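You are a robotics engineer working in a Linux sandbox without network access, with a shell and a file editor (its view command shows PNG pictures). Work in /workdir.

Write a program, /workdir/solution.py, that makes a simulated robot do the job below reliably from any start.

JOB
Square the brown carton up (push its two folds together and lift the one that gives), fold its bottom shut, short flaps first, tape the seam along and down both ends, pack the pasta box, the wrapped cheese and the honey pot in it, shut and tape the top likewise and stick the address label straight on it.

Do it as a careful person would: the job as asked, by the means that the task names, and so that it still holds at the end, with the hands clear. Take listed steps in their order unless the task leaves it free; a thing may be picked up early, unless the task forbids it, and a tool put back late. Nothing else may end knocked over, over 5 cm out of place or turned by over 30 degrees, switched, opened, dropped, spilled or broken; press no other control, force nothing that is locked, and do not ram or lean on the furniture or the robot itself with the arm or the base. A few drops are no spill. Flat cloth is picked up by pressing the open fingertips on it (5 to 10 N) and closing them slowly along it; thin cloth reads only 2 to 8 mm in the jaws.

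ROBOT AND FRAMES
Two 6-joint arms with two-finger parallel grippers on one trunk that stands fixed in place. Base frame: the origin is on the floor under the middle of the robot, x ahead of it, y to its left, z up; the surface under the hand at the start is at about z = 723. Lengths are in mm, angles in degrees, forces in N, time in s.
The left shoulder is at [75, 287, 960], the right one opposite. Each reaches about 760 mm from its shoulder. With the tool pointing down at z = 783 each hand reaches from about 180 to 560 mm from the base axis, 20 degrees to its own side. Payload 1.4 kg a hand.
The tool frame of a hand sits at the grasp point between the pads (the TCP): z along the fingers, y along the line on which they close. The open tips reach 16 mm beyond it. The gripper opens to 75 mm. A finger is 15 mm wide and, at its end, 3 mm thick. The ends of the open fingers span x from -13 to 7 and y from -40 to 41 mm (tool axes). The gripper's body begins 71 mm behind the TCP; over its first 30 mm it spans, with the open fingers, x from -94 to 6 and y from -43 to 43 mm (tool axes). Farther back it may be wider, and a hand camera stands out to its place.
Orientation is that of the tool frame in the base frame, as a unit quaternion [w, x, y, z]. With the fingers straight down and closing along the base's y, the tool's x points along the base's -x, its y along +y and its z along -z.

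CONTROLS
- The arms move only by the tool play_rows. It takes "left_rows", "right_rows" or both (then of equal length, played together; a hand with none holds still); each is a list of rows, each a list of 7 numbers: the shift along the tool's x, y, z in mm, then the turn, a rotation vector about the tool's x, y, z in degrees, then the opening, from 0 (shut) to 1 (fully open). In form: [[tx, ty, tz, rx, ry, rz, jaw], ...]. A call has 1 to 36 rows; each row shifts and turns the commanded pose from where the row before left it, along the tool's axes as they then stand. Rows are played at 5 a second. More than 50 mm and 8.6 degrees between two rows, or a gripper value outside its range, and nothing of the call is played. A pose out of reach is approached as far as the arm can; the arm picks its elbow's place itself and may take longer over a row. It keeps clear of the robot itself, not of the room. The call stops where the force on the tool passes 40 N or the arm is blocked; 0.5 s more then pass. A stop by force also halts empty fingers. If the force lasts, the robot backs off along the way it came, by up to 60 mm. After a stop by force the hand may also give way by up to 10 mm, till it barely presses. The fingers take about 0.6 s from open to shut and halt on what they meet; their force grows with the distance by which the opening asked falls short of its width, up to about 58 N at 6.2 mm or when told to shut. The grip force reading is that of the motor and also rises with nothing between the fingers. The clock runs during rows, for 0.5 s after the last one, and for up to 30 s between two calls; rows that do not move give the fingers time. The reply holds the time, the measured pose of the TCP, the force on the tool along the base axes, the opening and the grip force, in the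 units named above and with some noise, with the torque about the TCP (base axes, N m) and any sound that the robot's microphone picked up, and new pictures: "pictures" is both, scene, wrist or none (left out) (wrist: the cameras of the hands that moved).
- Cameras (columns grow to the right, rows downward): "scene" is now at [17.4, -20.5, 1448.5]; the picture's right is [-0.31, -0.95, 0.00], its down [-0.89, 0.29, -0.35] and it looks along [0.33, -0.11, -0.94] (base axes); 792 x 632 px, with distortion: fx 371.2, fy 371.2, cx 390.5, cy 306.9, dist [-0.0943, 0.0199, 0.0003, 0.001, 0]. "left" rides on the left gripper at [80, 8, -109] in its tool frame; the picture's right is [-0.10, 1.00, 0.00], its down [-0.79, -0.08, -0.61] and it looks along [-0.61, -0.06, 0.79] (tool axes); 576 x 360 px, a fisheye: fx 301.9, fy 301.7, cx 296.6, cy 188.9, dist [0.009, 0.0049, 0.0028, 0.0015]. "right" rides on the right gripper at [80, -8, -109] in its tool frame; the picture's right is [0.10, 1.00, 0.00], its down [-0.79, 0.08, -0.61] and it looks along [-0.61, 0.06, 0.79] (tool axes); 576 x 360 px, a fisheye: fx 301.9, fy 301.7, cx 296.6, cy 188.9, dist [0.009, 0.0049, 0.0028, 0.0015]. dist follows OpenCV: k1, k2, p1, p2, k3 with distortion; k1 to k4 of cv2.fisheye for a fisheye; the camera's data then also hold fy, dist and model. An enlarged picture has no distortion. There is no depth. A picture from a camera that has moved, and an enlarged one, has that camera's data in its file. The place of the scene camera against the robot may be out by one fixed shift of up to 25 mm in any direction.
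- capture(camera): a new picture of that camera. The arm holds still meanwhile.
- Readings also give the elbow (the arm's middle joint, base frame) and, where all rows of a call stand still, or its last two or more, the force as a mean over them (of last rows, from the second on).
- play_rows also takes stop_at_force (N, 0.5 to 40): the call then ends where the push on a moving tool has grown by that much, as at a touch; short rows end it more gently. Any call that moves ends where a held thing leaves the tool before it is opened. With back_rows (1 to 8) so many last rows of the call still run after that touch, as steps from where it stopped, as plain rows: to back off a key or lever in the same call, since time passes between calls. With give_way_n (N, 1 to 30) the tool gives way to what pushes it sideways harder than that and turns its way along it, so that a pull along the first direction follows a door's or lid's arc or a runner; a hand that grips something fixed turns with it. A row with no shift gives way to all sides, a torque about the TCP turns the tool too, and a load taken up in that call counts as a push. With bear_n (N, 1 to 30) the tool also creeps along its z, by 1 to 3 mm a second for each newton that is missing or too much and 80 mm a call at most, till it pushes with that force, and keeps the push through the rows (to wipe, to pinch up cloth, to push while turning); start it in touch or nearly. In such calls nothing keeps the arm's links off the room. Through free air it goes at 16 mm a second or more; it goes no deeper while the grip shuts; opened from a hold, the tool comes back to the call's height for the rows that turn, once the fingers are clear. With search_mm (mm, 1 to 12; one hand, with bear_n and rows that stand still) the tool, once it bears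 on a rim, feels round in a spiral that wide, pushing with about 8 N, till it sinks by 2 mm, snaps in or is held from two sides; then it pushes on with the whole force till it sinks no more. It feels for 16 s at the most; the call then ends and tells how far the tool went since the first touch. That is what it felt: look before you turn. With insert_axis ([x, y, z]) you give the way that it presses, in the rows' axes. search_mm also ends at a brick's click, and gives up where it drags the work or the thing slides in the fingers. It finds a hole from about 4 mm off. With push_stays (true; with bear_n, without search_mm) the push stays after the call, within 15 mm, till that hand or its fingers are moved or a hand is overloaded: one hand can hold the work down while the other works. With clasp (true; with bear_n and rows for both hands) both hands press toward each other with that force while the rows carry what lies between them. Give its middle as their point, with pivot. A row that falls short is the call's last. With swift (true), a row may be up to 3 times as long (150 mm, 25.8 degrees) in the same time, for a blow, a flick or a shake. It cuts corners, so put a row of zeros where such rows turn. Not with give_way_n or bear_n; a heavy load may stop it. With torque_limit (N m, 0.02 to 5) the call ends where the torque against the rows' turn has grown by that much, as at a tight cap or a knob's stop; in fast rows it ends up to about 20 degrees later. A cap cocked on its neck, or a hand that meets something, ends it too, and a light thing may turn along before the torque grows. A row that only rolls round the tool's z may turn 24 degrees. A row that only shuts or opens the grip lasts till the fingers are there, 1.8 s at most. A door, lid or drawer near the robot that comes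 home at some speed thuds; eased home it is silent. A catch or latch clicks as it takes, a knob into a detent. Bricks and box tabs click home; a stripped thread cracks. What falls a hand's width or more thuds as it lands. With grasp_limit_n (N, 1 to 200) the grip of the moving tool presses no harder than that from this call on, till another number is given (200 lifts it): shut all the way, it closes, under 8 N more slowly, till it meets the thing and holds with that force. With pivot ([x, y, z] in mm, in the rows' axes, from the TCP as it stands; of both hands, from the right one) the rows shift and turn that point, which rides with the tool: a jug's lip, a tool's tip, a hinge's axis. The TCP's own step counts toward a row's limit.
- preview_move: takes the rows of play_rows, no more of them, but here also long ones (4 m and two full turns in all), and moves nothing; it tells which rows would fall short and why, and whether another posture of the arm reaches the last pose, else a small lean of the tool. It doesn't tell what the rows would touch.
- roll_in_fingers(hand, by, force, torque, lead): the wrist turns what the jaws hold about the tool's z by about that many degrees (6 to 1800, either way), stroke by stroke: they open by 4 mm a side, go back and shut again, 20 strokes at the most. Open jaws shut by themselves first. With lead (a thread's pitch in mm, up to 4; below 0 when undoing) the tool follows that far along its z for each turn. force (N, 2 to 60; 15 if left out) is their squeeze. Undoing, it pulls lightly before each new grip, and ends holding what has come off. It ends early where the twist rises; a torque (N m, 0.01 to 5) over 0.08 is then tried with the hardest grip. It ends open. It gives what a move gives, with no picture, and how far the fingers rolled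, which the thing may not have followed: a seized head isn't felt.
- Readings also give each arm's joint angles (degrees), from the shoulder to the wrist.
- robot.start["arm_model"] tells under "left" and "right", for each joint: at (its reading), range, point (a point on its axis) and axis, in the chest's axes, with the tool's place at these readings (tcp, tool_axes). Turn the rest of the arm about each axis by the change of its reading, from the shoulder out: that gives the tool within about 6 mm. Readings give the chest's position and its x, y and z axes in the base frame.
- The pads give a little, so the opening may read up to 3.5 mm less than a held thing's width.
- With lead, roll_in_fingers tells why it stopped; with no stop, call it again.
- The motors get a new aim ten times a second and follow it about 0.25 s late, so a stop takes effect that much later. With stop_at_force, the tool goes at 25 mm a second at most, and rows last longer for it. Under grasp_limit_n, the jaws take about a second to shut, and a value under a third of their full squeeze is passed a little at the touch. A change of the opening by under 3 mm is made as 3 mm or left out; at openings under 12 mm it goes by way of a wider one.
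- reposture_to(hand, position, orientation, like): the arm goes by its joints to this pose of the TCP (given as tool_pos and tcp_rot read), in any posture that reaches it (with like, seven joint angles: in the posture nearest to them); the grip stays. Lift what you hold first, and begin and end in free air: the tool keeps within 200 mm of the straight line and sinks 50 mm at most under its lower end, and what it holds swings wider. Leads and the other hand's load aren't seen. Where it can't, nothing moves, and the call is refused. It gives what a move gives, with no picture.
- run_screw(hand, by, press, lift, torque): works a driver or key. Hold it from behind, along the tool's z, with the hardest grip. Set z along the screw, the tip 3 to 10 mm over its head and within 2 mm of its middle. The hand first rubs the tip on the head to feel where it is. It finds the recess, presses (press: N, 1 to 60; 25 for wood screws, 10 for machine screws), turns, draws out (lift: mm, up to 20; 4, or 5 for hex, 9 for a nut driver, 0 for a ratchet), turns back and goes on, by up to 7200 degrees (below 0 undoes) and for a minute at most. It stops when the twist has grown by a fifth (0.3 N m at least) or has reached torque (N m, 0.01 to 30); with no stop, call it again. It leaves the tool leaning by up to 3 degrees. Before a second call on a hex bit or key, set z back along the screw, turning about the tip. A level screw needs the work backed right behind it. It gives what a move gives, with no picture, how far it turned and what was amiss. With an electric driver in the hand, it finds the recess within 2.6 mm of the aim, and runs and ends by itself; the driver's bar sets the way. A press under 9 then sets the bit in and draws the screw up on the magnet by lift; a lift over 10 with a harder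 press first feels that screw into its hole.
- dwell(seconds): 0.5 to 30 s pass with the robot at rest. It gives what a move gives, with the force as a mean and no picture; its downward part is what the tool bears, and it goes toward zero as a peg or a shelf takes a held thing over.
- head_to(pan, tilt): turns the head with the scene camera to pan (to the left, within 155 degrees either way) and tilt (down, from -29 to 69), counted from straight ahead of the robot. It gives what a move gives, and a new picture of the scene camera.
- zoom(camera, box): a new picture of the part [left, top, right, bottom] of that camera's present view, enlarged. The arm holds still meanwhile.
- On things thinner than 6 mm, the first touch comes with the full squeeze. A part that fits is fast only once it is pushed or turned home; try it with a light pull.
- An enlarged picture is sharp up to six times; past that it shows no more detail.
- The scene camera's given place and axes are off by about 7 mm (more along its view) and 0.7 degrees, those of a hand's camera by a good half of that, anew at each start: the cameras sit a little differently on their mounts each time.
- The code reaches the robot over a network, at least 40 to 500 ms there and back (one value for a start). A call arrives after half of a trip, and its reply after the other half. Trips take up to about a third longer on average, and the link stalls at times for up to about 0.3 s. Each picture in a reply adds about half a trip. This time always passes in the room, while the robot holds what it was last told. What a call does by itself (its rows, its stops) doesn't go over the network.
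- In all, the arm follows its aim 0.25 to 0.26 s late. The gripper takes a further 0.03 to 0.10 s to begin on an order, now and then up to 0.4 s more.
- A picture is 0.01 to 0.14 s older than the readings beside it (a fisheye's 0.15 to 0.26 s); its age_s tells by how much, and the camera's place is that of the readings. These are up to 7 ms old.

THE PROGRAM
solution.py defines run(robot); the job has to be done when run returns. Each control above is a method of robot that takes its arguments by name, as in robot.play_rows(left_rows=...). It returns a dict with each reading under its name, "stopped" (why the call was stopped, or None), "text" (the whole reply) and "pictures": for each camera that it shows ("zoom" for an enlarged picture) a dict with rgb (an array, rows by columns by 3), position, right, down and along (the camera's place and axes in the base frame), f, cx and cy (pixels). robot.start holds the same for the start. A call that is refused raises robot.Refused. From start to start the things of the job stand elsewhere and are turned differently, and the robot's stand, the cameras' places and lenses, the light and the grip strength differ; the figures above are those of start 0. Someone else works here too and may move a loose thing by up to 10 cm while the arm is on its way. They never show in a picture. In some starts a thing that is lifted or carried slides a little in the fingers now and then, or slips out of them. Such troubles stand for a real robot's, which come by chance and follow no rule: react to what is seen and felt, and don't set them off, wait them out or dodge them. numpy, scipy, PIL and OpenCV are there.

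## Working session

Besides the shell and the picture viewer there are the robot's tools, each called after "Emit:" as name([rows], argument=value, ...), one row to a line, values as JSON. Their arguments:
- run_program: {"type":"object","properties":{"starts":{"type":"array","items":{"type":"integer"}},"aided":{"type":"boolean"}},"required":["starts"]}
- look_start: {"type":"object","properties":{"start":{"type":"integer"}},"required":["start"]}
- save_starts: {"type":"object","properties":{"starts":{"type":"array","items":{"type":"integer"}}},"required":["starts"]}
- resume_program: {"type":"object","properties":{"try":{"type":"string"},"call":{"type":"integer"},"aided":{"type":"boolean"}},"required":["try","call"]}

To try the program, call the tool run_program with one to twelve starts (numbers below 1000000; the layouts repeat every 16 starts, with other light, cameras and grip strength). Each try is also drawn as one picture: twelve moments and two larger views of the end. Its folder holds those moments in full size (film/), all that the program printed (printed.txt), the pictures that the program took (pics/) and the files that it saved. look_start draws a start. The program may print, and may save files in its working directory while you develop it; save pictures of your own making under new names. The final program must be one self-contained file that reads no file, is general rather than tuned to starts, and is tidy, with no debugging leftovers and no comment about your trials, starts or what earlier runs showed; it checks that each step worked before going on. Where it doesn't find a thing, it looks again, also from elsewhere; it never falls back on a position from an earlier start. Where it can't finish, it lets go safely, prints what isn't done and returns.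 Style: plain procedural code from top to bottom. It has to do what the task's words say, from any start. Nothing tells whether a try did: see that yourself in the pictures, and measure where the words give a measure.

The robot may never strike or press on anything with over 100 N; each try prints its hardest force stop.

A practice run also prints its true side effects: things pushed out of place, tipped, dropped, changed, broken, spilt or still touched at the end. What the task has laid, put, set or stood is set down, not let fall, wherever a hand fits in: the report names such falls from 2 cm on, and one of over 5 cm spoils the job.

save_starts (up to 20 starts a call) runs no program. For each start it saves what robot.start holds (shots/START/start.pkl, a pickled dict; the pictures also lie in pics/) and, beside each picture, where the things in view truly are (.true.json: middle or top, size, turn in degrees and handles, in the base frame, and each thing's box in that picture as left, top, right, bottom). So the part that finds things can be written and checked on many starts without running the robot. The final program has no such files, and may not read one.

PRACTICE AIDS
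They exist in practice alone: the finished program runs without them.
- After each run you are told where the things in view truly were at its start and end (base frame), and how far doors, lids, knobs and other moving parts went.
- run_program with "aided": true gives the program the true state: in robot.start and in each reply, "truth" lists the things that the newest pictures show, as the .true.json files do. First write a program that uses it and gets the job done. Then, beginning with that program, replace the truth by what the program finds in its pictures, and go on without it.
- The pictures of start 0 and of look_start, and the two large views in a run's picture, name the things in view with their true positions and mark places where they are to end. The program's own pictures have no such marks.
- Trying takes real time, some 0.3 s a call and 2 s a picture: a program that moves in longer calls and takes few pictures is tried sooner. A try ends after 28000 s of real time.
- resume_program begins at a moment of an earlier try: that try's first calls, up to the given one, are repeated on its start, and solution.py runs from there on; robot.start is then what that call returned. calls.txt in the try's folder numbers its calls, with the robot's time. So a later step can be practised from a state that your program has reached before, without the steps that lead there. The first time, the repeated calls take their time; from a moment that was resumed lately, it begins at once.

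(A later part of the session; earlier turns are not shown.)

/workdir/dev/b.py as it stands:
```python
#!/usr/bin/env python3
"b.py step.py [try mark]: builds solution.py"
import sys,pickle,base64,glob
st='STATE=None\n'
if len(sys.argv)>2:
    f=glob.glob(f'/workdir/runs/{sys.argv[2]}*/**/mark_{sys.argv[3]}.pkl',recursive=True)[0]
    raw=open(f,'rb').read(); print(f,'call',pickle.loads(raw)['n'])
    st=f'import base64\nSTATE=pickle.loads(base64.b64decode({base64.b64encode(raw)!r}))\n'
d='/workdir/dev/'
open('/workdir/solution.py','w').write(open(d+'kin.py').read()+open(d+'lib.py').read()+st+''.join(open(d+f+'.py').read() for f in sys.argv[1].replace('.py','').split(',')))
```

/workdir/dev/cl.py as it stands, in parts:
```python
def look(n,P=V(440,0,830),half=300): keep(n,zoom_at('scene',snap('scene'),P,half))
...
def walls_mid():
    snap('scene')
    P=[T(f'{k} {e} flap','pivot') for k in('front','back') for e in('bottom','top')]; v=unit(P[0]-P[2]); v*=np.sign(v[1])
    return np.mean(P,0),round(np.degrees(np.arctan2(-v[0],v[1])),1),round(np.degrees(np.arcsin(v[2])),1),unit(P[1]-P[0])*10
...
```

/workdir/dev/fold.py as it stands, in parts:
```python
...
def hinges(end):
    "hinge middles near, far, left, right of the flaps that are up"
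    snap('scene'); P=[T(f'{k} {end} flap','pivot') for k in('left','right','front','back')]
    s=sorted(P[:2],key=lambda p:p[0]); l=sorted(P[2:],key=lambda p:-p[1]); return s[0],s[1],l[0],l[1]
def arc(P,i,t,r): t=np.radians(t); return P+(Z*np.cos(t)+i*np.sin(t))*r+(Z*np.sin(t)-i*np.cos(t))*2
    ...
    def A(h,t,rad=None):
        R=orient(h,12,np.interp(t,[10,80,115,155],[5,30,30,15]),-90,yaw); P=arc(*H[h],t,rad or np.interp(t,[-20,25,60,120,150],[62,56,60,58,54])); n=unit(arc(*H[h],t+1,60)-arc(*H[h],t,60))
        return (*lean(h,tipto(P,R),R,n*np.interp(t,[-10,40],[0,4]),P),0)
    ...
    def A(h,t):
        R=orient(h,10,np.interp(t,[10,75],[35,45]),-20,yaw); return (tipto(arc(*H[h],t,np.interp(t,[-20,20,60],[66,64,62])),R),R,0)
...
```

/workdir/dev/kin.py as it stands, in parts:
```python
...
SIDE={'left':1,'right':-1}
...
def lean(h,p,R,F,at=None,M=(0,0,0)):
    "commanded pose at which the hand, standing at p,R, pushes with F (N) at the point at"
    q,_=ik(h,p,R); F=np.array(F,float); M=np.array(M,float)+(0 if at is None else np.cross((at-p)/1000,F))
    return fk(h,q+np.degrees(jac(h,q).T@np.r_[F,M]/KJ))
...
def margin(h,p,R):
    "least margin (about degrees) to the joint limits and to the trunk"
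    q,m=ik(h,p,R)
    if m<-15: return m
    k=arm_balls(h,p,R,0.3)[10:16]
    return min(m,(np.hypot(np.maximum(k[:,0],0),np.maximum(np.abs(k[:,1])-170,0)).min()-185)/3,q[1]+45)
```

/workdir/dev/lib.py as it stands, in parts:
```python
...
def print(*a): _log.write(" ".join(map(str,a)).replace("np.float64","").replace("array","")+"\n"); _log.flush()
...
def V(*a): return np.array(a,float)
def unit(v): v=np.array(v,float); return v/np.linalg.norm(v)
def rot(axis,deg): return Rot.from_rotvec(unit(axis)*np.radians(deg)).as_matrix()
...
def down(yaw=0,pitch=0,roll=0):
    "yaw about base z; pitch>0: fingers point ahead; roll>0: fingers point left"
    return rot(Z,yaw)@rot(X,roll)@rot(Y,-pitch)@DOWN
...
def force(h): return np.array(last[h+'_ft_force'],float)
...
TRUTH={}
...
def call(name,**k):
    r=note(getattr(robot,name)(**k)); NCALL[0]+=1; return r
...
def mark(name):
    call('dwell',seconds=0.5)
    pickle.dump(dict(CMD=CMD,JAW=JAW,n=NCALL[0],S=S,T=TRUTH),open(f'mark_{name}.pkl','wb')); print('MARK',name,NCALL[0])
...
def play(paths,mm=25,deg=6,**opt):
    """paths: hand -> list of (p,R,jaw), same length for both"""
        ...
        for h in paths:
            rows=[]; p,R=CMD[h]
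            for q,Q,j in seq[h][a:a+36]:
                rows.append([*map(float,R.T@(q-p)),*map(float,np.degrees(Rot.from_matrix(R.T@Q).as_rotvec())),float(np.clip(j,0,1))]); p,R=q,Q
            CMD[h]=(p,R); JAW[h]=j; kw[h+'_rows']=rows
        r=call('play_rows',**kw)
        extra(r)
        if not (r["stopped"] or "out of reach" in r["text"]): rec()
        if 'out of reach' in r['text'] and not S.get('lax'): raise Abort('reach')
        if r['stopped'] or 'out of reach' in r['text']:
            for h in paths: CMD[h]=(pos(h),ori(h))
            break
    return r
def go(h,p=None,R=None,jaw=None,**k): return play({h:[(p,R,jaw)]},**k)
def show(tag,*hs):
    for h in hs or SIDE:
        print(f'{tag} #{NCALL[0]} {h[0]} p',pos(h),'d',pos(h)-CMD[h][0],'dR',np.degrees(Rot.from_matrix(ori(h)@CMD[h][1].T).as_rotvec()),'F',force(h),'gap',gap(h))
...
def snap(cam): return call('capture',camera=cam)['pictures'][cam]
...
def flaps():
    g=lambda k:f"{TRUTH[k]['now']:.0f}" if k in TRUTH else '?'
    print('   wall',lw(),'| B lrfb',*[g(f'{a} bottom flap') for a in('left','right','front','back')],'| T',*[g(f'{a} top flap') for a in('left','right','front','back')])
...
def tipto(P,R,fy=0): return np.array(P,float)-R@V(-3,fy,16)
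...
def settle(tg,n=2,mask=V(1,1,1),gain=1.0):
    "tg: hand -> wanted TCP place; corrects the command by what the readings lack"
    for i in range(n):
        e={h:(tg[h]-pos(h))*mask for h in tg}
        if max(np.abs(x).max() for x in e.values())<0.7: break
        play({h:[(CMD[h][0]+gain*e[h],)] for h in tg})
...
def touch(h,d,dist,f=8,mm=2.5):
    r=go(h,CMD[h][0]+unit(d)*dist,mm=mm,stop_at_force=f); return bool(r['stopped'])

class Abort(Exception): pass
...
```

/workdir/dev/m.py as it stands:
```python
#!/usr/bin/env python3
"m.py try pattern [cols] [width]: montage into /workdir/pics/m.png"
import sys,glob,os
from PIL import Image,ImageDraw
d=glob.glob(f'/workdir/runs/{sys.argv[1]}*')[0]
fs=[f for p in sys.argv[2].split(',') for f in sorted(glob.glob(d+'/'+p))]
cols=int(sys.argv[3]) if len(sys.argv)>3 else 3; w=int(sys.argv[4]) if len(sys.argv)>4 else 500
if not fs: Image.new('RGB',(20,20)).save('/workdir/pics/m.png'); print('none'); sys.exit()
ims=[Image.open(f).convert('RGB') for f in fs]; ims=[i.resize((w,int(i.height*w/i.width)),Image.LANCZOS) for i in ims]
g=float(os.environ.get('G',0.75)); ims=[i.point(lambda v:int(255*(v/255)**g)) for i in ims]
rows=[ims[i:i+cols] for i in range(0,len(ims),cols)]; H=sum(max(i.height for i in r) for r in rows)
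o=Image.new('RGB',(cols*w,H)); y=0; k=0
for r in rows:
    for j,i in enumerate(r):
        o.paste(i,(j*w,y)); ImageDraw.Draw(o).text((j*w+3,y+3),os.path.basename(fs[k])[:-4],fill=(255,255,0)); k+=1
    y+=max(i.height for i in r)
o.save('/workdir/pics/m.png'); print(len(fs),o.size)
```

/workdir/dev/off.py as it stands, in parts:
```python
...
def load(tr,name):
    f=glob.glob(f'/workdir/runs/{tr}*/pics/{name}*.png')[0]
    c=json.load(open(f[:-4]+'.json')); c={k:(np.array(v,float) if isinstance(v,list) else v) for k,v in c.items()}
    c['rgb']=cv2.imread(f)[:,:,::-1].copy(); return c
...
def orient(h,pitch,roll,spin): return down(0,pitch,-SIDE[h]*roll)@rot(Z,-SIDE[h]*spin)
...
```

```bash
cd /workdir/dev; cat > pk.py <<'E'
def park(*hs): play({h:[(V(330,520*SIDE[h],1010),down(35*SIDE[h],10,0),JAW[h])] for h in hs or SIDE},mm=45,deg=8)
def carton():
    c,yaw,_,_=walls_mid(); return c,yaw
def pick(h,name,pitch,depth,grip,yaws=None):
    snap('scene'); e=TRUTH[name]; c=V(*e['centre']); p=V(c[0],c[1],e['foot_top_z'][1]-depth)
    R=max((down(y,pitch) for y in yaws or (e['yaw'],e['yaw']-180)),key=lambda R:min(margin(h,p+Z*z,R) for z in (0,60)))
    play({h:[(p+Z*110,R,1),(p+Z*35,R,1)]},mm=40,deg=8); go(h,p,mm=12); settle({h:p}); f0=force(h)
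    go(h,jaw=0,grasp_limit_n=grip); play({h:[(),()]}); show('grip',h); go(h,CMD[h][0]+Z*70,mm=12); call('dwell',seconds=0.5); show('lift',h); snap('scene'); print(TRUTH[name])
def put(h,name,ways,width):
    play({h:[(*w,0) for w in ways[:2]]},mm=25); play({h:[(*w,0) for w in ways[2:]]},mm=12,deg=4); show('low',h); print(carton(),TRUTH[name]); look(name[:3]+'0')
    print('touch',touch(h,-Z,30,5)); show('dn',h); print(carton(),TRUTH[name])
    go(h,jaw=(width+10)/75); play({h:[(),()]}); print(TRUTH[name])
    play({h:[(*w,) for w in ways[:0:-1]]},mm=20); print(carton(),TRUTH[name]); flaps()
E
cat > t43.py <<'E'
def main():
    park('left'); c,yaw=carton(); A=rot(Z,yaw)
    at=lambda s,y,z,pit,roll=0:(V(c[0],c[1],z)+A@V(s,y,0),down(yaw,pit,roll))
    h='right'; pick(h,'honey pot',38,20,15,range(-40,41,10))
    put(h,'honey pot',[(V(420,-260,985),down(yaw,38)),at(45,0,980,38),at(70,0,880,38),at(84,0,792,38)],52); park(h)
    mark('honey'); c,yaw=carton(); A=rot(Z,yaw)
    h='left'; pick(h,'wrapped cheese',0,8,6)
    put(h,'wrapped cheese',[(V(380,240,975),down(yaw,15)),at(-10,0,970,20,-10),at(-15,-10,870,5,-14),at(-15,-40,815,0,-16),at(0,-44,785,0,-16)],50)
    go(h,V(380,240,975),down(yaw,15))
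    mark('cheese'); c,yaw=carton(); A=rot(Z,yaw)
    pick(h,'pasta box',0,8,14)
    put(h,'pasta box',[(V(380,240,990),down(yaw,18)),at(-10,10,990,24),at(-20,12,880,5,3),at(-20,18,820,0,6),at(-3,18,800,0,6)],52)
    park(h); look('packed',c,200); mark('packed')
E
python3 b.py fold,cl,gunlib,pk,t43 067 up
```

```text
/workdir/runs/067_start10/mark_up.pkl call 379
```

Emit:
resume_program(try="067_start10", call=379, aided=true)

```text
start 10: the program ran to its end; ended at 780 s after 76 calls; force stops 0; side effects: wrapped cheese was let fall 3 cm into its place; picture: runs/068_start10/film.png
truly, at the start (base frame, mm): pasta box middle [517.0, 396.0, 750.0], turned 133.0 degrees; brown carton inside top [407.0, 114.0, 806.0], turned -91.0 degrees; wrapped cheese middle [321.0, 364.0, 740.0], turned 144.0 degrees; honey pot middle [398.0, -456.0, 751.0], turned 46.0 degrees; address label middle [665.0, 279.0, 795.0], turned -112.0 degrees; brown carton back bottom flap middle [356.0, -45.0, 734.0], turned to 0.0 degrees (shut 90.0, open 0.0); brown carton front bottom flap middle [360.0, 115.0, 725.0], turned to 0.0 degrees (shut 90.0, open 0.0); brown carton back wall middle [448.0, -47.0, 734.0], turned to 178.0 degrees (shut 90.0, open 0.0); brown carton left bottom flap middle [365.0, 155.0, 731.0], turned to 0.0 degrees (shut 90.0, open 0.0); brown carton left wall middle [452.0, 153.0, 731.0], turned to 2.0 degrees (shut 90.0, open 0.0); brown carton back top flap middle [539.0, -50.0, 734.0], turned to 0.0 degrees (shut 90.0, open 0.0); brown carton front top flap middle [543.0, 110.0, 725.0], turned to 0.0 degrees (shut 90.0, open 0.0); brown carton left top flap middle [540.0, 150.0, 731.0], turned to 0.0 degrees (shut 90.0, open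 0.0); red tape gun middle [443.0, -330.0, 749.0], turned 4.0 degrees
truly, at the end (base frame, mm): brown carton middle [425.0, 61.0, 778.0], turned 5.0 degrees; pasta box middle [423.0, -7.0, 762.0], turned 179.0 degrees; brown carton inside top [433.0, -19.0, 732.0], turned 5.0 degrees; wrapped cheese middle [378.0, -69.0, 751.0], turned -179.0 degrees; honey pot middle [510.0, -30.0, 763.0], turned 12.0 degrees; address label middle [665.0, 279.0, 795.0], turned -112.0 degrees; red tape gun middle [443.0, -303.0, 749.0], turned 7.0 degrees
truly, parts that move: brown carton back bottom flap turns from 90 (shut) to 0 (open) degrees: 0 at the start, 0 to 90.5 on the way, 90.2 at the end; brown carton front bottom flap turns from 90 (shut) to 0 (open) degrees: 0 at the start, 0 to 88.9 on the way, 88.9 at the end; brown carton back wall turns from 90 (shut) to 0 (open) degrees: 178 at the start, 87.7 to 178 on the way, 87.8 at the end; brown carton left bottom flap turns from 90 (shut) to 0 (open) degrees: 0 at the start, 0 to 0 on the way, 0 at the end; brown carton left wall turns from 90 (shut) to 0 (open) degrees: 2 at the start, 2 to 92.3 on the way, 92.2 at the end; brown carton back top flap turns from 90 (shut) to 0 (open) degrees: 0 at the start, 0 to 4.8 on the way, 2.3 at the end; brown carton front top flap turns from 90 (shut) to 0 (open) degrees: 0 at the start, -0.8 to 0 on the way, -0.8 at the end; brown carton left top flap turns from 90 (shut) to 0 (open) degrees: 0 at the start, -0.4 to 2.1 on the way, 0.3 at the end
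```

```bash
cd /workdir/dev; sed -e "s/'size': \[[^]]*\], //; s/, 'box': \[[^]]*\]//; s/'name': //" ../runs/068*/log.txt | head -c 7000; python3 m.py 068 'hon0.png,wra0.png,pas0.png,packed.png' 2 600
```

```text
grip #388 r p [ 399.6 -455.   762.7] d [-1.1  1.6 -1.5] dR [ 0.4  0.2 -0. ] F [ 3.4 -2.8  0. ] gap 51.0
lift #390 r p [ 396.7 -453.8  831. ] d [-4.   2.8 -3.2] dR [ 0.3  0.3 -0.3] F [ 1.4 -1.  -6.4] gap 51.0
{'honey pot', 'centre': [392.0, -452.0, 819.0], 'yaw': 42.0, 'tilt': 0, 'foot_top_z': [787.0, 850.0]}
low #393 r p [502.6 -11.7 792.1] d [-6.4 -1.   0.1] dR [-0.7  1.  -0.1] F [-1.5  1.8  1.4] gap 51.0
(([427. , -18.8, 779.2]), (3.5)) {'honey pot', 'centre': [493.0, -22.0, 774.0], 'yaw': 15.0, 'tilt': 8, 'foot_top_z': [738.0, 810.0]}
touch True
dn #397 r p [503.6 -10.5 789.4] d [0. 0. 0.] dR [0. 0. 0.] F [ 0.8  2.2 -1.1] gap 51.0
(([426.5, -18.8, 778.5]), (3.5)) {'honey pot', 'centre': [494.0, -21.0, 770.0], 'yaw': 15.0, 'tilt': 7, 'foot_top_z': [735.0, 806.0]}
{'honey pot', 'centre': [495.0, -26.0, 764.0], 'yaw': 14.0, 'tilt': 1, 'foot_top_z': [731.0, 796.0]}
(([428.8, -19.5, 777. ]), (3.9)) {'honey pot', 'centre': [495.0, -26.0, 763.0], 'yaw': 14.0, 'tilt': 1, 'foot_top_z': [731.0, 795.0]}
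   wall 92.3 | B lrfb 97 90 89 90 | T 1 -1 -1 3
MARK honey 404
grip #412 l p [322.6 362.9 750.8] d [-15.8   6.6  10.2] dR [ 1.3  2.4 -1.1] F [0.2 0.3 1.7] gap 50.5
lift #414 l p [327.5 362.3 817.4] d [-10.9   6.    6.8] dR [ 1.2  2.5 -1.2] F [ 0.5 -0.6 -4.9] gap 50.5
{'wrapped cheese', 'centre': [327.0, 364.0, 806.0], 'yaw': 144.0, 'tilt': 0, 'foot_top_z': [786.0, 826.0]}
low #417 l p [391.5 -53.  794.3] d [-40.2  10.4   9.3] dR [ 1.3  8.8 -0.5] F [-7.6  6.7 12.2] gap 50.5
(([428.8, -19.5, 777. ]), (3.9)) {'wrapped cheese', 'centre': [386.0, -63.0, 784.0], 'yaw': -176.0, 'tilt': 19, 'foot_top_z': [752.0, 816.0]}
touch True
dn #421 l p [386.7 -52.7 796.9] d [0. 0. 0.] dR [0. 0. 0.] F [-6.9  5.2  1.2] gap 50.5
(([428.8, -19.5, 777. ]), (3.9)) {'wrapped cheese', 'centre': [382.0, -63.0, 785.0], 'yaw': -175.0, 'tilt': 19, 'foot_top_z': [752.0, 818.0]}
{'wrapped cheese', 'centre': [377.0, -68.0, 751.0], 'yaw': -178.0, 'tilt': 1, 'foot_top_z': [730.0, 772.0]}
(([429.8, -20.5, 777. ]), (3.2)) {'wrapped cheese', 'centre': [378.0, -69.0, 751.0], 'yaw': -179.0, 'tilt': 1, 'foot_top_z': [730.0, 772.0]}
   wall 92.2 | B lrfb 97 90 89 90 | T 0 -1 -1 2
MARK cheese 428
grip #436 l p [520.7 396.1 771.5] d [ 7.6 -2.5  2.5] dR [-0.1 -1.6 -0. ] F [ 5.   0.2 -0.6] gap 52.2
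lift #438 l p [518.7 395.5 835.7] d [ 5.6 -3.1 -3.3] dR [ 0.  -1.4 -0. ] F [ 0.9 -0.3 -5.4] gap 52.2
{'pasta box', 'centre': [516.0, 397.0, 813.0], 'yaw': 133.0, 'tilt': 0, 'foot_top_z': [783.0, 843.0]}
low #441 l p [430.6  -5.  801.9] d [ 4.9 -2.3  1.9] dR [ 0.  -2.1  0. ] F [-2.3  0.4 -0.2] gap 52.2
(([429.8, -20.5, 777. ]), (3.2)) {'pasta box', 'centre': [425.0, -12.0, 777.0], 'yaw': -176.0, 'tilt': 2, 'foot_top_z': [744.0, 809.0]}
touch True
dn #445 l p [430.9  -4.2 796.5] d [0. 0. 0.] dR [0. 0. 0.] F [-3.1  2.6 -2.9] gap 52.2
(([429.8, -20.5, 777. ]), (3.2)) {'pasta box', 'centre': [426.0, -11.0, 771.0], 'yaw': -176.0, 'tilt': 2, 'foot_top_z': [739.0, 803.0]}
{'pasta box', 'centre': [427.0, -11.0, 762.0], 'yaw': -176.0, 'tilt': 1, 'foot_top_z': [731.0, 792.0]}
(([429.8, -20.5, 777. ]), (3.2)) {'pasta box', 'centre': [423.0, -7.0, 762.0], 'yaw': 179.0, 'tilt': 1, 'foot_top_z': [731.0, 793.0]}
   wall 92.2 | B lrfb 97 90 89 90 | T 0 -1 -1 2
MARK packed 454
4 (1200, 956)
```

View /workdir/pics/m.png

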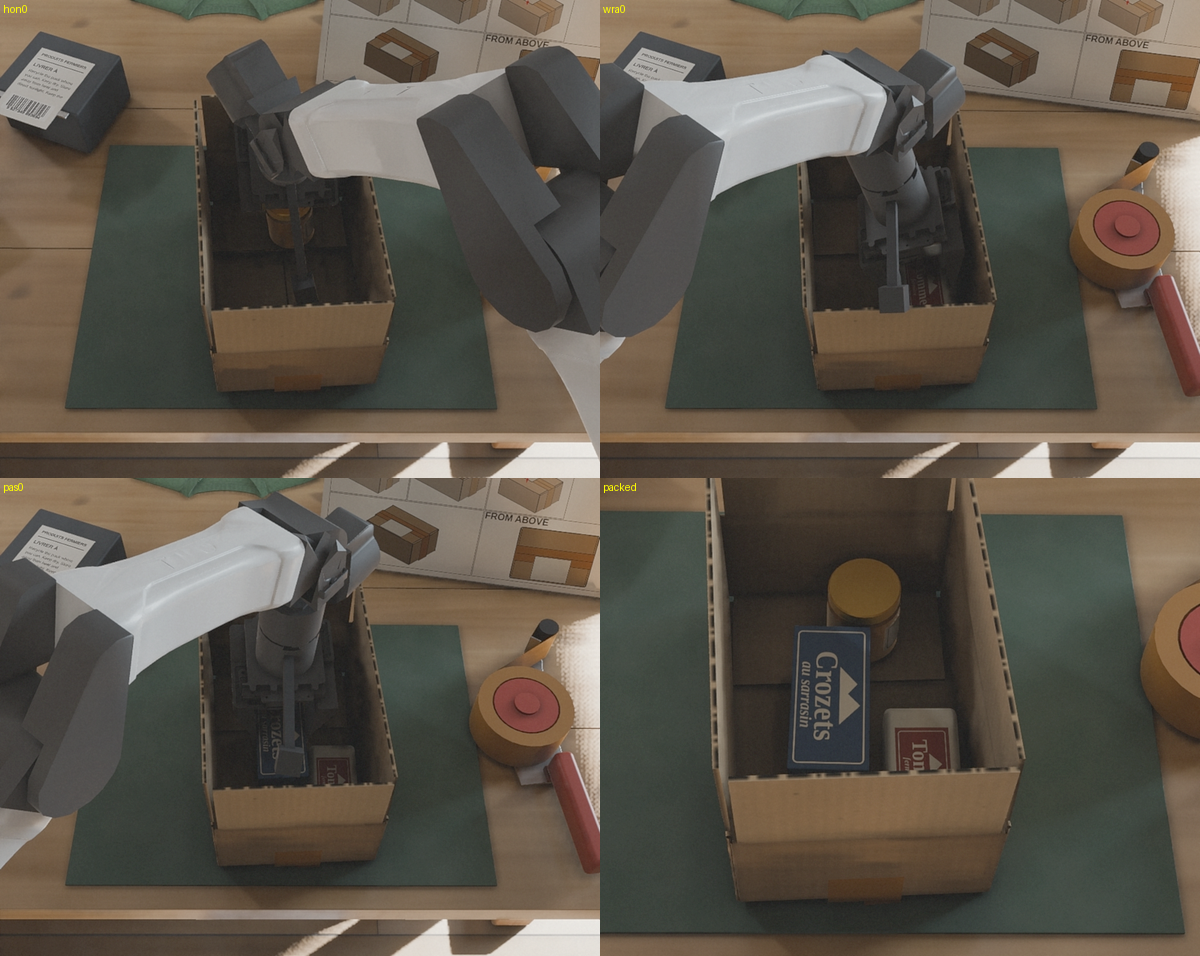

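```bash
cd /workdir/dev; cat > t44.py <<'E'
def main():
    S['lax']=1
    n,f,l,r=hinges('top'); a=unit(f-n); yaw=np.degrees(np.arctan2(a[1],a[0])); v=np.cross(Z,a); print(n,f,l,r,yaw)
    h='left'
    def N(t,rad,F=0):
        R=orient(h,np.interp(t,[0,100],[10,12]),12,0,yaw); P=arc(n,a,t,rad); d=unit(arc(n,a,t+1,60)-arc(n,a,t,60)); return (*lean(h,tipto(P,R),R,d*F,P),0)
    play({h:[(V(330,200,1000),orient(h,15,12,0,yaw),0),N(-14,130),N(-22,70)]},mm=40,deg=8)
    for ts in ((0,15,30),(45,60,75),(90,104)):
        play({h:[N(t,np.interp(t,[0,45],[66,56]),np.interp(t,[0,40],[0,4])) for t in ts]},mm=10); print(ts,carton(),force(h)); flaps()
    call('dwell',seconds=12); look('n')
    play({h:[N(80,56),N(50,70),N(30,130)]},mm=15); go(h,V(400,260,1010),orient(h,15,35,-20,yaw),mm=40); snap('scene'); flaps(); mark('near')
    n,f,l,r=hinges('top'); h='right'
    def Fa(t,rad,pit,F=0):
        R=orient(h,pit,0,0,yaw); P=arc(f-v*33,-a,t,rad); d=unit(arc(f,-a,t+1,60)-arc(f,-a,t,60)); return (*lean(h,P-R@V(5,0,16),R,d*F,P),0)
    play({h:[(V(480,-200,1020),orient(h,45,20,0,yaw),0),Fa(-14,115,45),Fa(-24,68,42)]},mm=40,deg=8)
    for ws in (((0,62,42),(15,58,42),(30,54,42,2)),((45,50,42,3),(60,46,44,4),(75,44,47,4)),((90,44,52,5),),((102,44,54,7),)):
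        play({h:[Fa(*w) for w in ws]},mm=10); print(ws[-1],carton(),force(h)); flaps()
    show('bridge',h); look('b'); mark('bridge')
    n,f,l,r=hinges('top'); mid=(n+f)/2; H={'left':(l-a*((l-mid)@a),-v),'right':(r-a*((r-mid)@a),v)}
    def A(h,t):
        R=orient(h,10,np.interp(t,[10,75],[35,45]),-20,yaw); return (tipto(arc(*H[h],t,np.interp(t,[-20,20,60],[66,64,62])),R),R,0)
    pre=lambda h:(lambda w:(w[0]+Z*50+Y*SIDE[h]*40,orient(h,15,35,-20,yaw),0))(A(h,-35))
    h='left'; play({h:[pre(h),A(h,-35)]})
    for t0,t1 in ((-26,20),(20,44),(44,62)):
        play({h:[A(h,t) for t in range(t0,t1+1,2)]},mm=12); print(t1,carton(),force(h),force('right')); flaps()
    look('l')
    h='right'; p,R=CMD[h]; play({h:[(p+Z*40-v*5,),(p+Z*125-v*15-a*30,orient(h,45,10,0,yaw)),pre(h),A(h,-35)]},mm=20); snap('scene'); flaps()
    play({h:[A(h,t) for t in range(-26,63,2)]},mm=12); play({h:[A(h,t) for t in range(62,91,2)] for h in SIDE},mm=12); settle({h:A(h,90)[0] for h in SIDE}); look('s'); flaps()
    call('dwell',seconds=15)
    play({h:[A(h,t) for t in range(90,40,-15)]+[(A(h,45)[0]+Z*40+Y*SIDE[h]*100,)] for h in SIDE},mm=15); look('m'); print(carton()); flaps(); mark('shut')
E
python3 b.py fold,cl,gunlib,pk,t44 068 packed
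```

```text
/workdir/runs/068_start10/mark_packed.pkl call 454
```

Emit:
resume_program(try="068_start10", call=454, aided=true)

```text
start 10: the program ran to its end; ended at 873 s after 54 calls; force stops 12, the hardest at 61 N; side effects: parcel back top is still touched; parcel front top is still touched; wrapped cheese was let fall 3 cm into its place; picture: runs/069_start10/film.png
truly, at the start (base frame, mm): pasta box middle [517.0, 396.0, 750.0], turned 133.0 degrees; brown carton inside top [407.0, 114.0, 806.0], turned -91.0 degrees; wrapped cheese middle [321.0, 364.0, 740.0], turned 144.0 degrees; honey pot middle [398.0, -456.0, 751.0], turned 46.0 degrees; address label middle [665.0, 279.0, 795.0], turned -112.0 degrees; brown carton back bottom flap middle [356.0, -45.0, 734.0], turned to 0.0 degrees (shut 90.0, open 0.0); brown carton front bottom flap middle [360.0, 115.0, 725.0], turned to 0.0 degrees (shut 90.0, open 0.0); brown carton back wall middle [448.0, -47.0, 734.0], turned to 178.0 degrees (shut 90.0, open 0.0); brown carton left bottom flap middle [365.0, 155.0, 731.0], turned to 0.0 degrees (shut 90.0, open 0.0); brown carton left wall middle [452.0, 153.0, 731.0], turned to 2.0 degrees (shut 90.0, open 0.0); brown carton back top flap middle [539.0, -50.0, 734.0], turned to 0.0 degrees (shut 90.0, open 0.0); brown carton front top flap middle [543.0, 110.0, 725.0], turned to 0.0 degrees (shut 90.0, open 0.0); brown carton left top flap middle [540.0, 150.0, 731.0], turned to 0.0 degrees (shut 90.0, open 0.0); red tape gun middle [443.0, -330.0, 749.0], turned 4.0 degrees
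truly, at the end (base frame, mm): brown carton middle [438.0, 79.0, 775.0], turned -3.0 degrees; pasta box middle [428.0, 13.0, 760.0], turned 171.0 degrees; wrapped cheese middle [374.0, -42.0, 750.0], turned 173.0 degrees; honey pot middle [510.0, -23.0, 762.0], turned 4.0 degrees; address label middle [665.0, 279.0, 795.0], turned -112.0 degrees; brown carton back top flap middle [425.0, -82.0, 867.0], turned to 2.7 degrees (shut 90.0, open 0.0); brown carton front top flap middle [438.0, 79.0, 867.0], turned to 0.4 degrees (shut 90.0, open 0.0); brown carton back wall middle [425.0, -84.0, 775.0], turned to 87.7 degrees (shut 90.0, open 0.0); brown carton front bottom flap middle [437.0, 38.0, 725.0], turned to 90.0 degrees (shut 90.0, open 0.0); brown carton left top flap middle [311.0, 3.0, 863.0], turned to 1.3 degrees (shut 90.0, open 0.0); brown carton right top flap middle [548.0, -7.0, 863.0], turned to 6.9 degrees (shut 90.0, open 0.0); brown carton left wall middle [310.0, 3.0, 775.0], turned to 92.3 degrees (shut 90.0, open 0.0); brown carton back bottom flap middle [427.0, -43.0, 725.0], turned to 90.0 degrees (shut 90.0, open 0.0); brown carton left bottom flap middle [350.0, -1.0, 728.0], turned to 89.7 degrees (shut 90.0, open 0.0); brown carton right bottom flap middle [513.0, -4.0, 728.0], turned to 89.7 degrees (shut 90.0, open 0.0); brown carton right wall middle [553.0, -8.0, 775.0], turned to 92.3 degrees (shut 90.0, open 0.0)
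truly, parts that move: brown carton back bottom flap turns from 90 (shut) to 0 (open) degrees: 0 at the start, 0 to 90.4 on the way, 90 at the end; brown carton front bottom flap turns from 90 (shut) to 0 (open) degrees: 0 at the start, 0 to 90 on the way, 90 at the end; brown carton back wall turns from 90 (shut) to 0 (open) degrees: 178 at the start, 87.7 to 178 on the way, 87.7 at the end; brown carton left bottom flap turns from 90 (shut) to 0 (open) degrees: 0 at the start, 0 to 97.1 on the way, 89.7 at the end; brown carton left wall turns from 90 (shut) to 0 (open) degrees: 2 at the start, 2 to 92.3 on the way, 92.3 at the end; brown carton back top flap turns from 90 (shut) to 0 (open) degrees: 0 at the start, 0 to 3.2 on the way, 2.7 at the end; brown carton front top flap turns from 90 (shut) to 0 (open) degrees: 0 at the start, -0.9 to 2.1 on the way, 0.4 at the end; brown carton left top flap turns from 90 (shut) to 0 (open) degrees: 0 at the start, -0.4 to 2.2 on the way, 1.3 at the end
```

```bash
cd /workdir/dev; head -c 5000 ../runs/069*/log.txt; python3 m.py 069 'n.png,b.png,l.png,s.png,m.png' 3 450
```

```text
[308. -32. 824.] [551. -10. 824.] [426.  60. 829.] [ 434. -103.  826.] 5.173168879206599
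(0, 15, 30) (([429.8, -20.5, 777. ]), (3.2)) [-13.9   5.3  22.5]
   wall 92.3 | B lrfb 90 90 89 90 | T 2 -1 -1 2
  TEXT 459 stopped in row 4 (left hand): the force on the tool passed its limit at 47 N (the readings are from after the stop); the commanded pose is now the measured one
(45, 60, 75) (([429.8, -20.5, 777. ]), (3.2)) [-1.4  3.9 12. ]
   wall 92.2 | B lrfb 90 90 89 90 | T 2 -1 -1 2
  TEXT 461 stopped in row 6 (left hand): the force on the tool passed its limit at 43 N (the readings are from after the stop); the commanded pose is now the measured one
(90, 104) (([429.8, -20.5, 777. ]), (3.2)) [-2.5  3.4 10.7]
   wall 92.2 | B lrfb 90 90 89 90 | T 2 -1 -1 2
  TEXT 466 stopped in row 5 (left hand): the force on the tool passed its limit at 53 N (the readings are from after the stop); the commanded pose is now the measured one
   wall 92.3 | B lrfb 90 90 89 90 | T 1 -1 -1 2
MARK near 469
(30, 54, 42, 2) (([431.2,  -4.2, 776.8]), (-4.6)) [11.7  2.1  8.2]
   wall 92.3 | B lrfb 90 90 89 90 | T 1 17 -1 2
  TEXT 474 stopped in row 7 (right hand): the force on the tool passed its limit at 51 N (the readings are from after the stop); the commanded pose is now the measured one
(75, 44, 47, 4) (([431. ,  -4. , 776.8]), (-4.9)) [ 1.9 -0.2 13.2]
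   wall 92.3 | B lrfb 90 90 89 90 | T 1 10 -1 3
  TEXT 476 stopped in row 7 (right hand): the force on the tool passed its limit at 47 N (the readings are from after the stop); the commanded pose is now the measured one
(90, 44, 52, 5) (([431. ,  -4. , 776.8]), (-4.9)) [-1.5 -0.3 16.5]
   wall 92.3 | B lrfb 90 90 89 90 | T 1 9 -1 3
  TEXT 478 stopped in row 6 (right hand): the force on the tool passed its limit at 48 N (the readings are from after the stop); the commanded pose is now the measured one
(102, 44, 54, 7) (([431. ,  -4. , 776.5]), (-4.9)) [-1.9 -1.1 17.1]
   wall 92.3 | B lrfb 90 90 89 90 | T 1 8 -1 3
bridge #479 r p [542.4 -36.8 938. ] d [0. 0. 0.] dR [0. 0. 0.] F [-1.9 -1.1 17.1] gap 0.0
MARK bridge 482
20 (([431. ,  -4. , 776.5]), (-4.9)) [-3.3 11.9  8.2] [ 0.3  0.3 13.2]
   wall 92.3 | B lrfb 90 90 89 90 | T 1 8 2 3
44 (([431. ,  -4.2, 776.5]), (-4.9)) [ 0.  22.9 20.6] [-0.5 -0.9 13. ]
   wall 92.3 | B lrfb 90 90 89 90 | T 1 8 2 3
  TEXT 489 stopped in row 8 (left hand): the force on the tool passed its limit at 41 N (the readings are from after the stop); the commanded pose is now the measured one
62 (([431. ,  -4.5, 776.5]), (-4.9)) [ 3.7  2.7 -1.1] [-2.3 -0.6  5.8]
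   wall 92.3 | B lrfb 90 90 89 90 | T 1 8 2 3
   wall 92.3 | B lrfb 90 90 89 90 | T 1 7 1 3
  TEXT 496 stopped in row 6 (right hand): the force on the tool passed its limit at 43 N (the readings are from after the stop); the commanded pose is now the measured one
  TEXT 497 stopped in row 4 (right hand): the force on the tool passed its limit at 48 N (the readings are from after the stop); the commanded pose is now the measured one
  TEXT 498 stopped in row 3 (right hand): the force on the tool passed its limit at 58 N (the readings are from after the stop); the commanded pose is now the measured one
  TEXT 499 stopped in row 3 (right hand): the force on the tool passed its limit at 47 N (the readings are from after the stop); the commanded pose is now the measured one
   wall 92.3 | B lrfb 90 90 90 90 | T 1 7 0 3
  TEXT 503 stopped in row 4 (right hand): the force on the tool passed its limit at 61 N (the readings are from after the stop); the commanded pose is now the measured one
(([431.5,  -2.5, 775.5]), (-4.6))
   wall 92.3 | B lrfb 90 90 90 90 | T 1 7 0 3
MARK shut 507
5 (1350, 718)
```

View /workdir/pics/m.png

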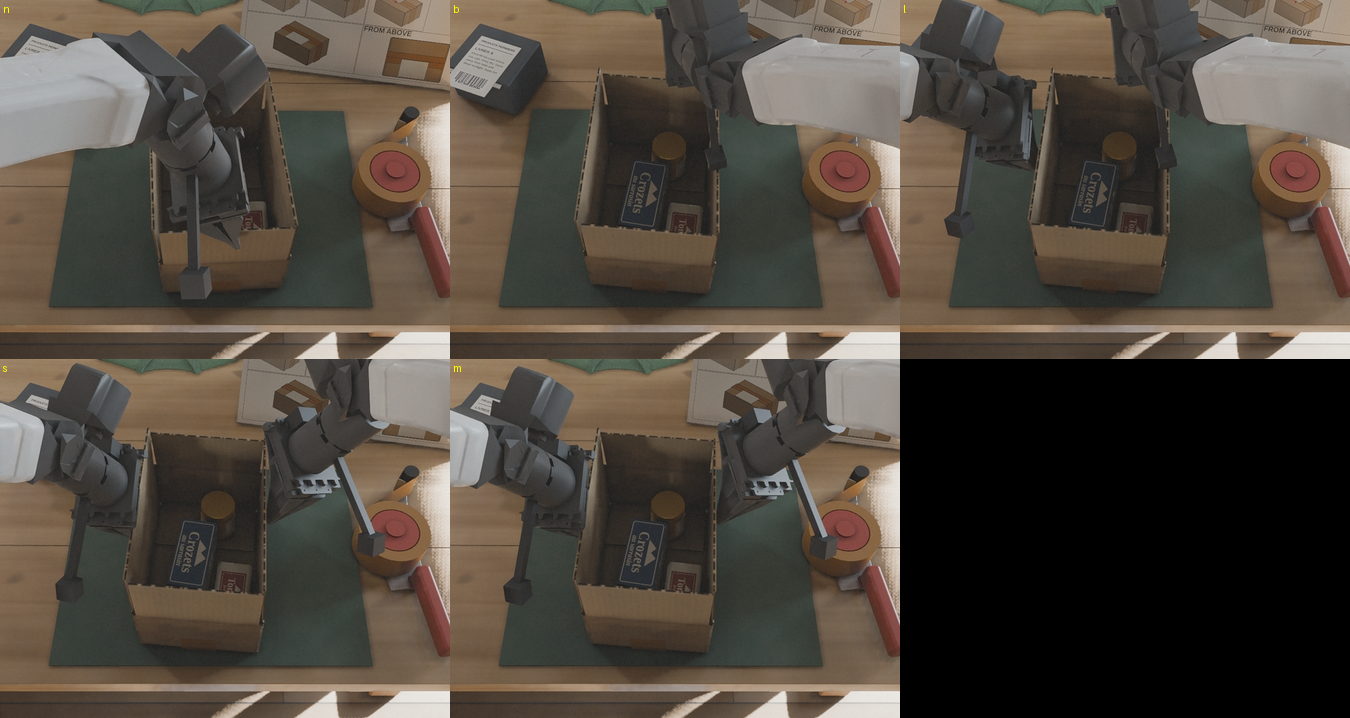

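```bash
cd /workdir/dev; python3 - <<'E'
s=open('lib.py').read()
s=s.replace("        if 'out of reach' in r['text'] and not S.get('lax'): raise Abort('reach')\n","        if 'out of reach' in r['text'] and not S.get('lax'): raise Abort('reach')\n        if r['stopped'] and 'passed its limit' in r['text'] and not opt.get('stop_at_force'): raise Abort('force')\n")
open('lib.py','w').write(s)
s=open('t44.py').read()
s=s.replace("    S['lax']=1\n","    S['lax']=1\n    spread()\n")
s=s.replace("A(h,-35)","A(h,-45)").replace("(-26,20)","(-36,20)").replace("range(-26,63,2)","range(-36,63,2)")
open('t44.py','w').write(s)
E
cat >> pk.py <<'E'
def spread(top=40):
    n,f,l,r=hinges('top'); a=unit(f-n); yaw=np.degrees(np.arctan2(a[1],a[0])); v=np.cross(Z,a); mid=(n+f)/2; H={'left':(l-a*((l-mid)@a),v),'right':(r-a*((r-mid)@a),-v)}
    def A(h,t,rad=62):
        R=orient(h,15,np.interp(t,[0,40],[5,12]),0,yaw); return (tipto(arc(*H[h],t,rad),R),R,0)
    play({h:[(A(h,-22)[0]+Z*70+Y*SIDE[h]*60,*A(h,-22)[1:]),(A(h,-22)[0]+Z*50,),A(h,-22)] for h in SIDE},mm=40,deg=8)
    for ts in ((-5,10,20),(30,top)):
        play({h:[A(h,t) for t in ts] for h in SIDE},mm=10); print('spread',ts,carton(),force('left'),force('right')); flaps()
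    call('dwell',seconds=5); look('sp')
    play({h:[A(h,0,70),(A(h,0)[0]+Z*70,),(A(h,0)[0]+Z*90+Y*SIDE[h]*160,)] for h in SIDE},mm=25); snap('scene'); flaps(); mark('spread')
E
python3 b.py fold,cl,gunlib,pk,t44 068 packed
```

```text
/workdir/runs/068_start10/mark_packed.pkl call 454
```

Emit:
resume_program(try="068_start10", call=454, aided=true)

```text
start 10: the program ran to its end; ended at 849 s after 48 calls; force stops 1, the hardest at 41 N; side effects: parcel left top is still touched; parcel front top is still touched; parcel right top is still touched; wrapped cheese was let fall 3 cm into its place; picture: runs/070_start10/film.png
truly, at the start (base frame, mm): pasta box middle [517.0, 396.0, 750.0], turned 133.0 degrees; brown carton inside top [407.0, 114.0, 806.0], turned -91.0 degrees; wrapped cheese middle [321.0, 364.0, 740.0], turned 144.0 degrees; honey pot middle [398.0, -456.0, 751.0], turned 46.0 degrees; address label middle [665.0, 279.0, 795.0], turned -112.0 degrees; brown carton back bottom flap middle [356.0, -45.0, 734.0], turned to 0.0 degrees (shut 90.0, open 0.0); brown carton front bottom flap middle [360.0, 115.0, 725.0], turned to 0.0 degrees (shut 90.0, open 0.0); brown carton back wall middle [448.0, -47.0, 734.0], turned to 178.0 degrees (shut 90.0, open 0.0); brown carton left bottom flap middle [365.0, 155.0, 731.0], turned to 0.0 degrees (shut 90.0, open 0.0); brown carton left wall middle [452.0, 153.0, 731.0], turned to 2.0 degrees (shut 90.0, open 0.0); brown carton back top flap middle [539.0, -50.0, 734.0], turned to 0.0 degrees (shut 90.0, open 0.0); brown carton front top flap middle [543.0, 110.0, 725.0], turned to 0.0 degrees (shut 90.0, open 0.0); brown carton left top flap middle [540.0, 150.0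, 731.0], turned to 0.0 degrees (shut 90.0, open 0.0); red tape gun middle [443.0, -330.0, 749.0], turned 4.0 degrees
truly, at the end (base frame, mm): brown carton middle [428.0, 69.0, 777.0], turned 4.0 degrees; pasta box middle [425.0, 1.0, 761.0], turned 178.0 degrees; wrapped cheese middle [378.0, -60.0, 750.0], turned -180.0 degrees; honey pot middle [511.0, -23.0, 762.0], turned 11.0 degrees; address label middle [665.0, 279.0, 795.0], turned -112.0 degrees; brown carton front top flap middle [428.0, 67.0, 869.0], turned to 0.9 degrees (shut 90.0, open 0.0); brown carton right top flap middle [517.0, -6.0, 844.0], turned to 59.8 degrees (shut 90.0, open 0.0); brown carton right wall middle [552.0, -4.0, 776.0], turned to 92.2 degrees (shut 90.0, open 0.0); brown carton back top flap middle [435.0, -117.0, 860.0], turned to -31.4 degrees (shut 90.0, open 0.0); brown carton right bottom flap middle [512.0, -5.0, 729.0], turned to 89.7 degrees (shut 90.0, open 0.0); brown carton back wall middle [434.0, -94.0, 775.0], turned to 87.8 degrees (shut 90.0, open 0.0); brown carton left top flap middle [350.0, -21.0, 820.0], turned to 94.1 degrees (shut 90.0, open 0.0); brown carton back bottom flap middle [431.0, -53.0, 725.0], turned to 90.0 degrees (shut 90.0, open 0.0); brown carton front bottom flap middle [431.0, 29.0, 726.0], turned to 89.3 degrees (shut 90.0, open 0.0); brown carton left wall middle [309.0, -22.0, 776.0], turned to 92.2 degrees (shut 90.0, open 0.0); red tape gun middle [443.0, -303.0, 749.0], turned 7.0 degrees
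truly, parts that move: brown carton back bottom flap turns from 90 (shut) to 0 (open) degrees: 0 at the start, 0 to 90.2 on the way, 90 at the end; brown carton front bottom flap turns from 90 (shut) to 0 (open) degrees: 0 at the start, 0 to 89.3 on the way, 89.3 at the end; brown carton back wall turns from 90 (shut) to 0 (open) degrees: 178 at the start, 87.8 to 178 on the way, 87.8 at the end; brown carton left bottom flap turns from 90 (shut) to 0 (open) degrees: 0 at the start, 0 to 0 on the way, 0 at the end; brown carton left wall turns from 90 (shut) to 0 (open) degrees: 2 at the start, 2 to 92.2 on the way, 92.2 at the end; brown carton back top flap turns from 90 (shut) to 0 (open) degrees: 0 at the start, -59.1 to 24.9 on the way, -31.4 at the end; brown carton front top flap turns from 90 (shut) to 0 (open) degrees: 0 at the start, -20.2 to 1 on the way, 0.9 at the end; brown carton left top flap turns from 90 (shut) to 0 (open) degrees: 0 at the start, 0 to 105.5 on the way, 94.1 at the end
```

```bash
cd /workdir/dev; head -c 5000 ../runs/070*/log.txt; python3 m.py 070 'sp.png,n.png,b.png,l.png,s.png,m.png' 3 450
```

```text
spread (-5, 10, 20) (([429.8, -20.5, 777. ]), (3.2)) [ 6.5 -7.4 -0.3] [-3.6  5.1 24.1]
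   wall 92.2 | B lrfb 97 90 89 90 | T 0 -1 -10 10
spread (30, 40) (([429.8, -20.5, 777. ]), (3.2)) [ 3.  -6.6  6.9] [-3.6 -3.7 33.5]
   wall 92.2 | B lrfb 97 90 89 90 | T 0 -1 -20 -14
   wall 92.2 | B lrfb 97 90 89 90 | T 0 -1 -7 -31
MARK spread 466
[309. -22. 823.] [552.  -5. 823.] [428.  68. 829.] [433. -95. 826.] 4.00182658010981
(0, 15, 30) (([430.5, -12.8, 776.8]), (1.7)) [-7.1  3.3  1.4]
   wall 92.2 | B lrfb 97 90 89 90 | T 25 -1 -7 -31
(45, 60, 75) (([430.5, -12.8, 776.8]), (1.7)) [-5.1  2.9  4.8]
   wall 92.2 | B lrfb 97 90 89 90 | T 72 -1 -7 -31
(90, 104) (([430.5, -12.8, 776.8]), (1.7)) [-0.2  0.   6.2]
   wall 92.2 | B lrfb 97 90 89 90 | T 104 -1 -7 -31
   wall 92.2 | B lrfb 97 90 89 90 | T 63 -1 -7 -31
MARK near 481
(30, 54, 42, 2) (([430.5, -12.5, 776.5]), (1.7)) [8.6 4.8 3.2]
   wall 92.2 | B lrfb 97 90 89 90 | T 63 36 -7 -31
(75, 44, 47, 4) (([430.5, -12.5, 776.5]), (1.7)) [4.5 1.  9.3]
   wall 92.2 | B lrfb 97 90 89 90 | T 66 52 -7 -31
(90, 44, 52, 5) (([430.5, -12.5, 776.5]), (1.7)) [ 1.1  0.1 14.4]
   wall 92.2 | B lrfb 97 90 89 90 | T 82 58 -7 -31
(102, 44, 54, 7) (([430.5, -12.5, 776.5]), (1.7)) [-5.1 -3.  22.1]
   wall 92.2 | B lrfb 97 90 89 90 | T 93 60 -7 -31
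bridge #491 r p [525.9 -44.6 848.8] d [40.7  6.1 40.7] dR [  4.4 -10.7  -3.2] F [-5.1 -3.  22.1] gap 0.0
MARK bridge 494
20 (([430.8, -12.5, 776.5]), (1.7)) [ 1.7 13.1 10.3] [-3.7 -2.8 20.6]
   wall 92.2 | B lrfb 97 90 89 90 | T 94 60 1 -31
44 (([431. , -12.8, 776.5]), (2.1)) [-1.9 24.3 21.2] [-2.9 -2.6 21.3]
   wall 92.2 | B lrfb 97 90 89 90 | T 94 60 1 -31
  TEXT 501 stopped in row 4 (left hand): the force on the tool passed its limit at 41 N (the readings are from after the stop); the commanded pose is now the measured one
ABORT force 501
3 (1350, 359)
```

View /workdir/pics/m.png

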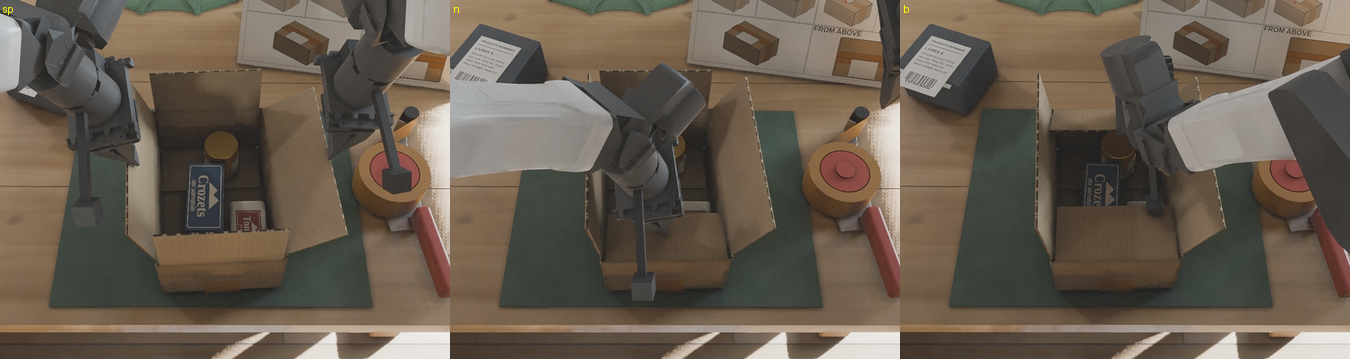

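```bash
cd /workdir
ls runs/064_start0/pics | head -30; cat runs/064_start0/pics/008*.json | head -c 900; echo; python3 - <<'E'
import pickle,numpy as np
np.set_printoptions(precision=2,suppress=True,linewidth=200)
s=pickle.load(open('/workdir/shots/0/start.pkl','rb')); print(s.keys()); print(s['arm_model']['left'])
import json
for n in('left','right'):
    d=json.load(open(f'/workdir/shots/0/pics/000_{n}.true.json')); print(n,[(e['name'],e.get('box')) for e in (d if isinstance(d,list) else d['things'])])
E
```

```text
000_left.json
000_left.png
000_right.json
000_right.png
000_scene.json
000_scene.png
001_scene.json
001_scene.png
003_scene.json
003_scene.png
004_zoom.json
004_zoom.png
005_zoom.json
005_zoom.png
006_zoom.json
006_zoom.png
007_zoom.json
007_zoom.png
009_left.json
009_left.png
010_zoom.json
010_zoom.png
013_left.json
013_left.png
014_zoom.json
014_zoom.png
016_left.json
016_left.png
017_zoom.json
017_zoom.png

dict_keys(['stopped', 'text', 'clock', 'left_tool_pos', 'left_tcp_rot', 'left_ft_force', 'left_wrist_torque', 'left_finger_gap', 'left_finger_force', 'left_joint angles', 'left_elbow', 'right_tool_pos', 'right_tcp_rot', 'right_ft_force', 'right_wrist_torque', 'right_finger_gap', 'right_finger_force', 'right_joint angles', 'right_elbow', 'chest position', 'chest axes', 'head pan, tilt', 'pictures', 'arm_model'])
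{'at': [41.69, 12.79, 0.0, 81.46, 85.33, 90.18, 41.15], 'range': [[-148.0, 173.0], [-88.0, 118.0], [0.0, 0.0], [2.0, 175.0], [-88.0, 88.0], [2.0, 178.0], [-118.0, 118.0]], 'point': [[60.0, 300.0, -40.9], [74.9, 286.7, 0.0], [74.9, 286.7, 0.0], [118.6, 247.8, 257.4], [304.4, 82.4, 299.1], [334.3, 55.7, 225.4], [305.0, 81.9, 189.8]], 'axis': [[0.0, 0.0, -1.0], [0.665, 0.7468, 0.0], [0.0, 0.0, 0.0], [0.665, 0.7468, 0.0], [0.665, 0.7468, 0.0], [0.7468, -0.665, 0.0073], [-0.0076, 0.0025, 1.0]], 'slides': [False, False, False, False, False, False, False], 'tcp': [262.0, 82.0, 58.5], 'tool_axes': [[-0.9999, 0.0093, -0.0076], [0.0093, 1.0, -0.0024], [0.0076, -0.0025, -1.0]]}
left [('pasta box', [351, 73, 444, 140]), ('brown carton inside', None), ('wrapped cheese', [344, -19, 426, 70]), ('honey pot', [-17, 144, 17, 182]), ('address label', [366, 170, 420, 235]), ('brown carton back wall', [69, 101, 211, 180]), ('brown carton back bottom flap', [50, 47, 193, 134]), ('brown carton front bottom flap', [126, 27, 293, 107]), ('brown carton left wall', [190, 86, 310, 161]), ('brown carton left bottom flap', [174, 30, 301, 107]), ('brown carton back top flap', [96, 163, 211, 215]), ('brown carton front top flap', None), ('brown carton left top flap', [210, 146, 313, 200]), ('label feeder', [345, 162, 430, 247]), ('red tape gun', [-6, 80, 92, 233])]
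right [('pasta box', [464, 80, 556, 147]), ('brown carton inside', None), ('wrapped cheese', [494, -13, 569, 91]), ('honey pot', [-36, 23, 27, 86]), ('address label', [444, 173, 513, 233]), ('brown carton back wall', [115, 11, 328, 124]), ('brown carton back bottom flap', [106, -57, 338, 57]), ('brown carton front bottom flap', [320, -30, 469, 52]), ('brown carton left wall', [311, 40, 450, 129]), ('brown carton left bottom flap', [323, -26, 472, 71]), ('brown carton back top flap', [134, 93, 309, 167]), ('brown carton front top flap', [301, 112, 397, 172]), ('brown carton left top flap', [305, 112, 421, 172]), ('label feeder', [416, 160, 511, 245]), ('red tape gun', [-15, -77, 153, 174])]cat: 'runs/064_start0/pics/008*.json': No such file or directory
```

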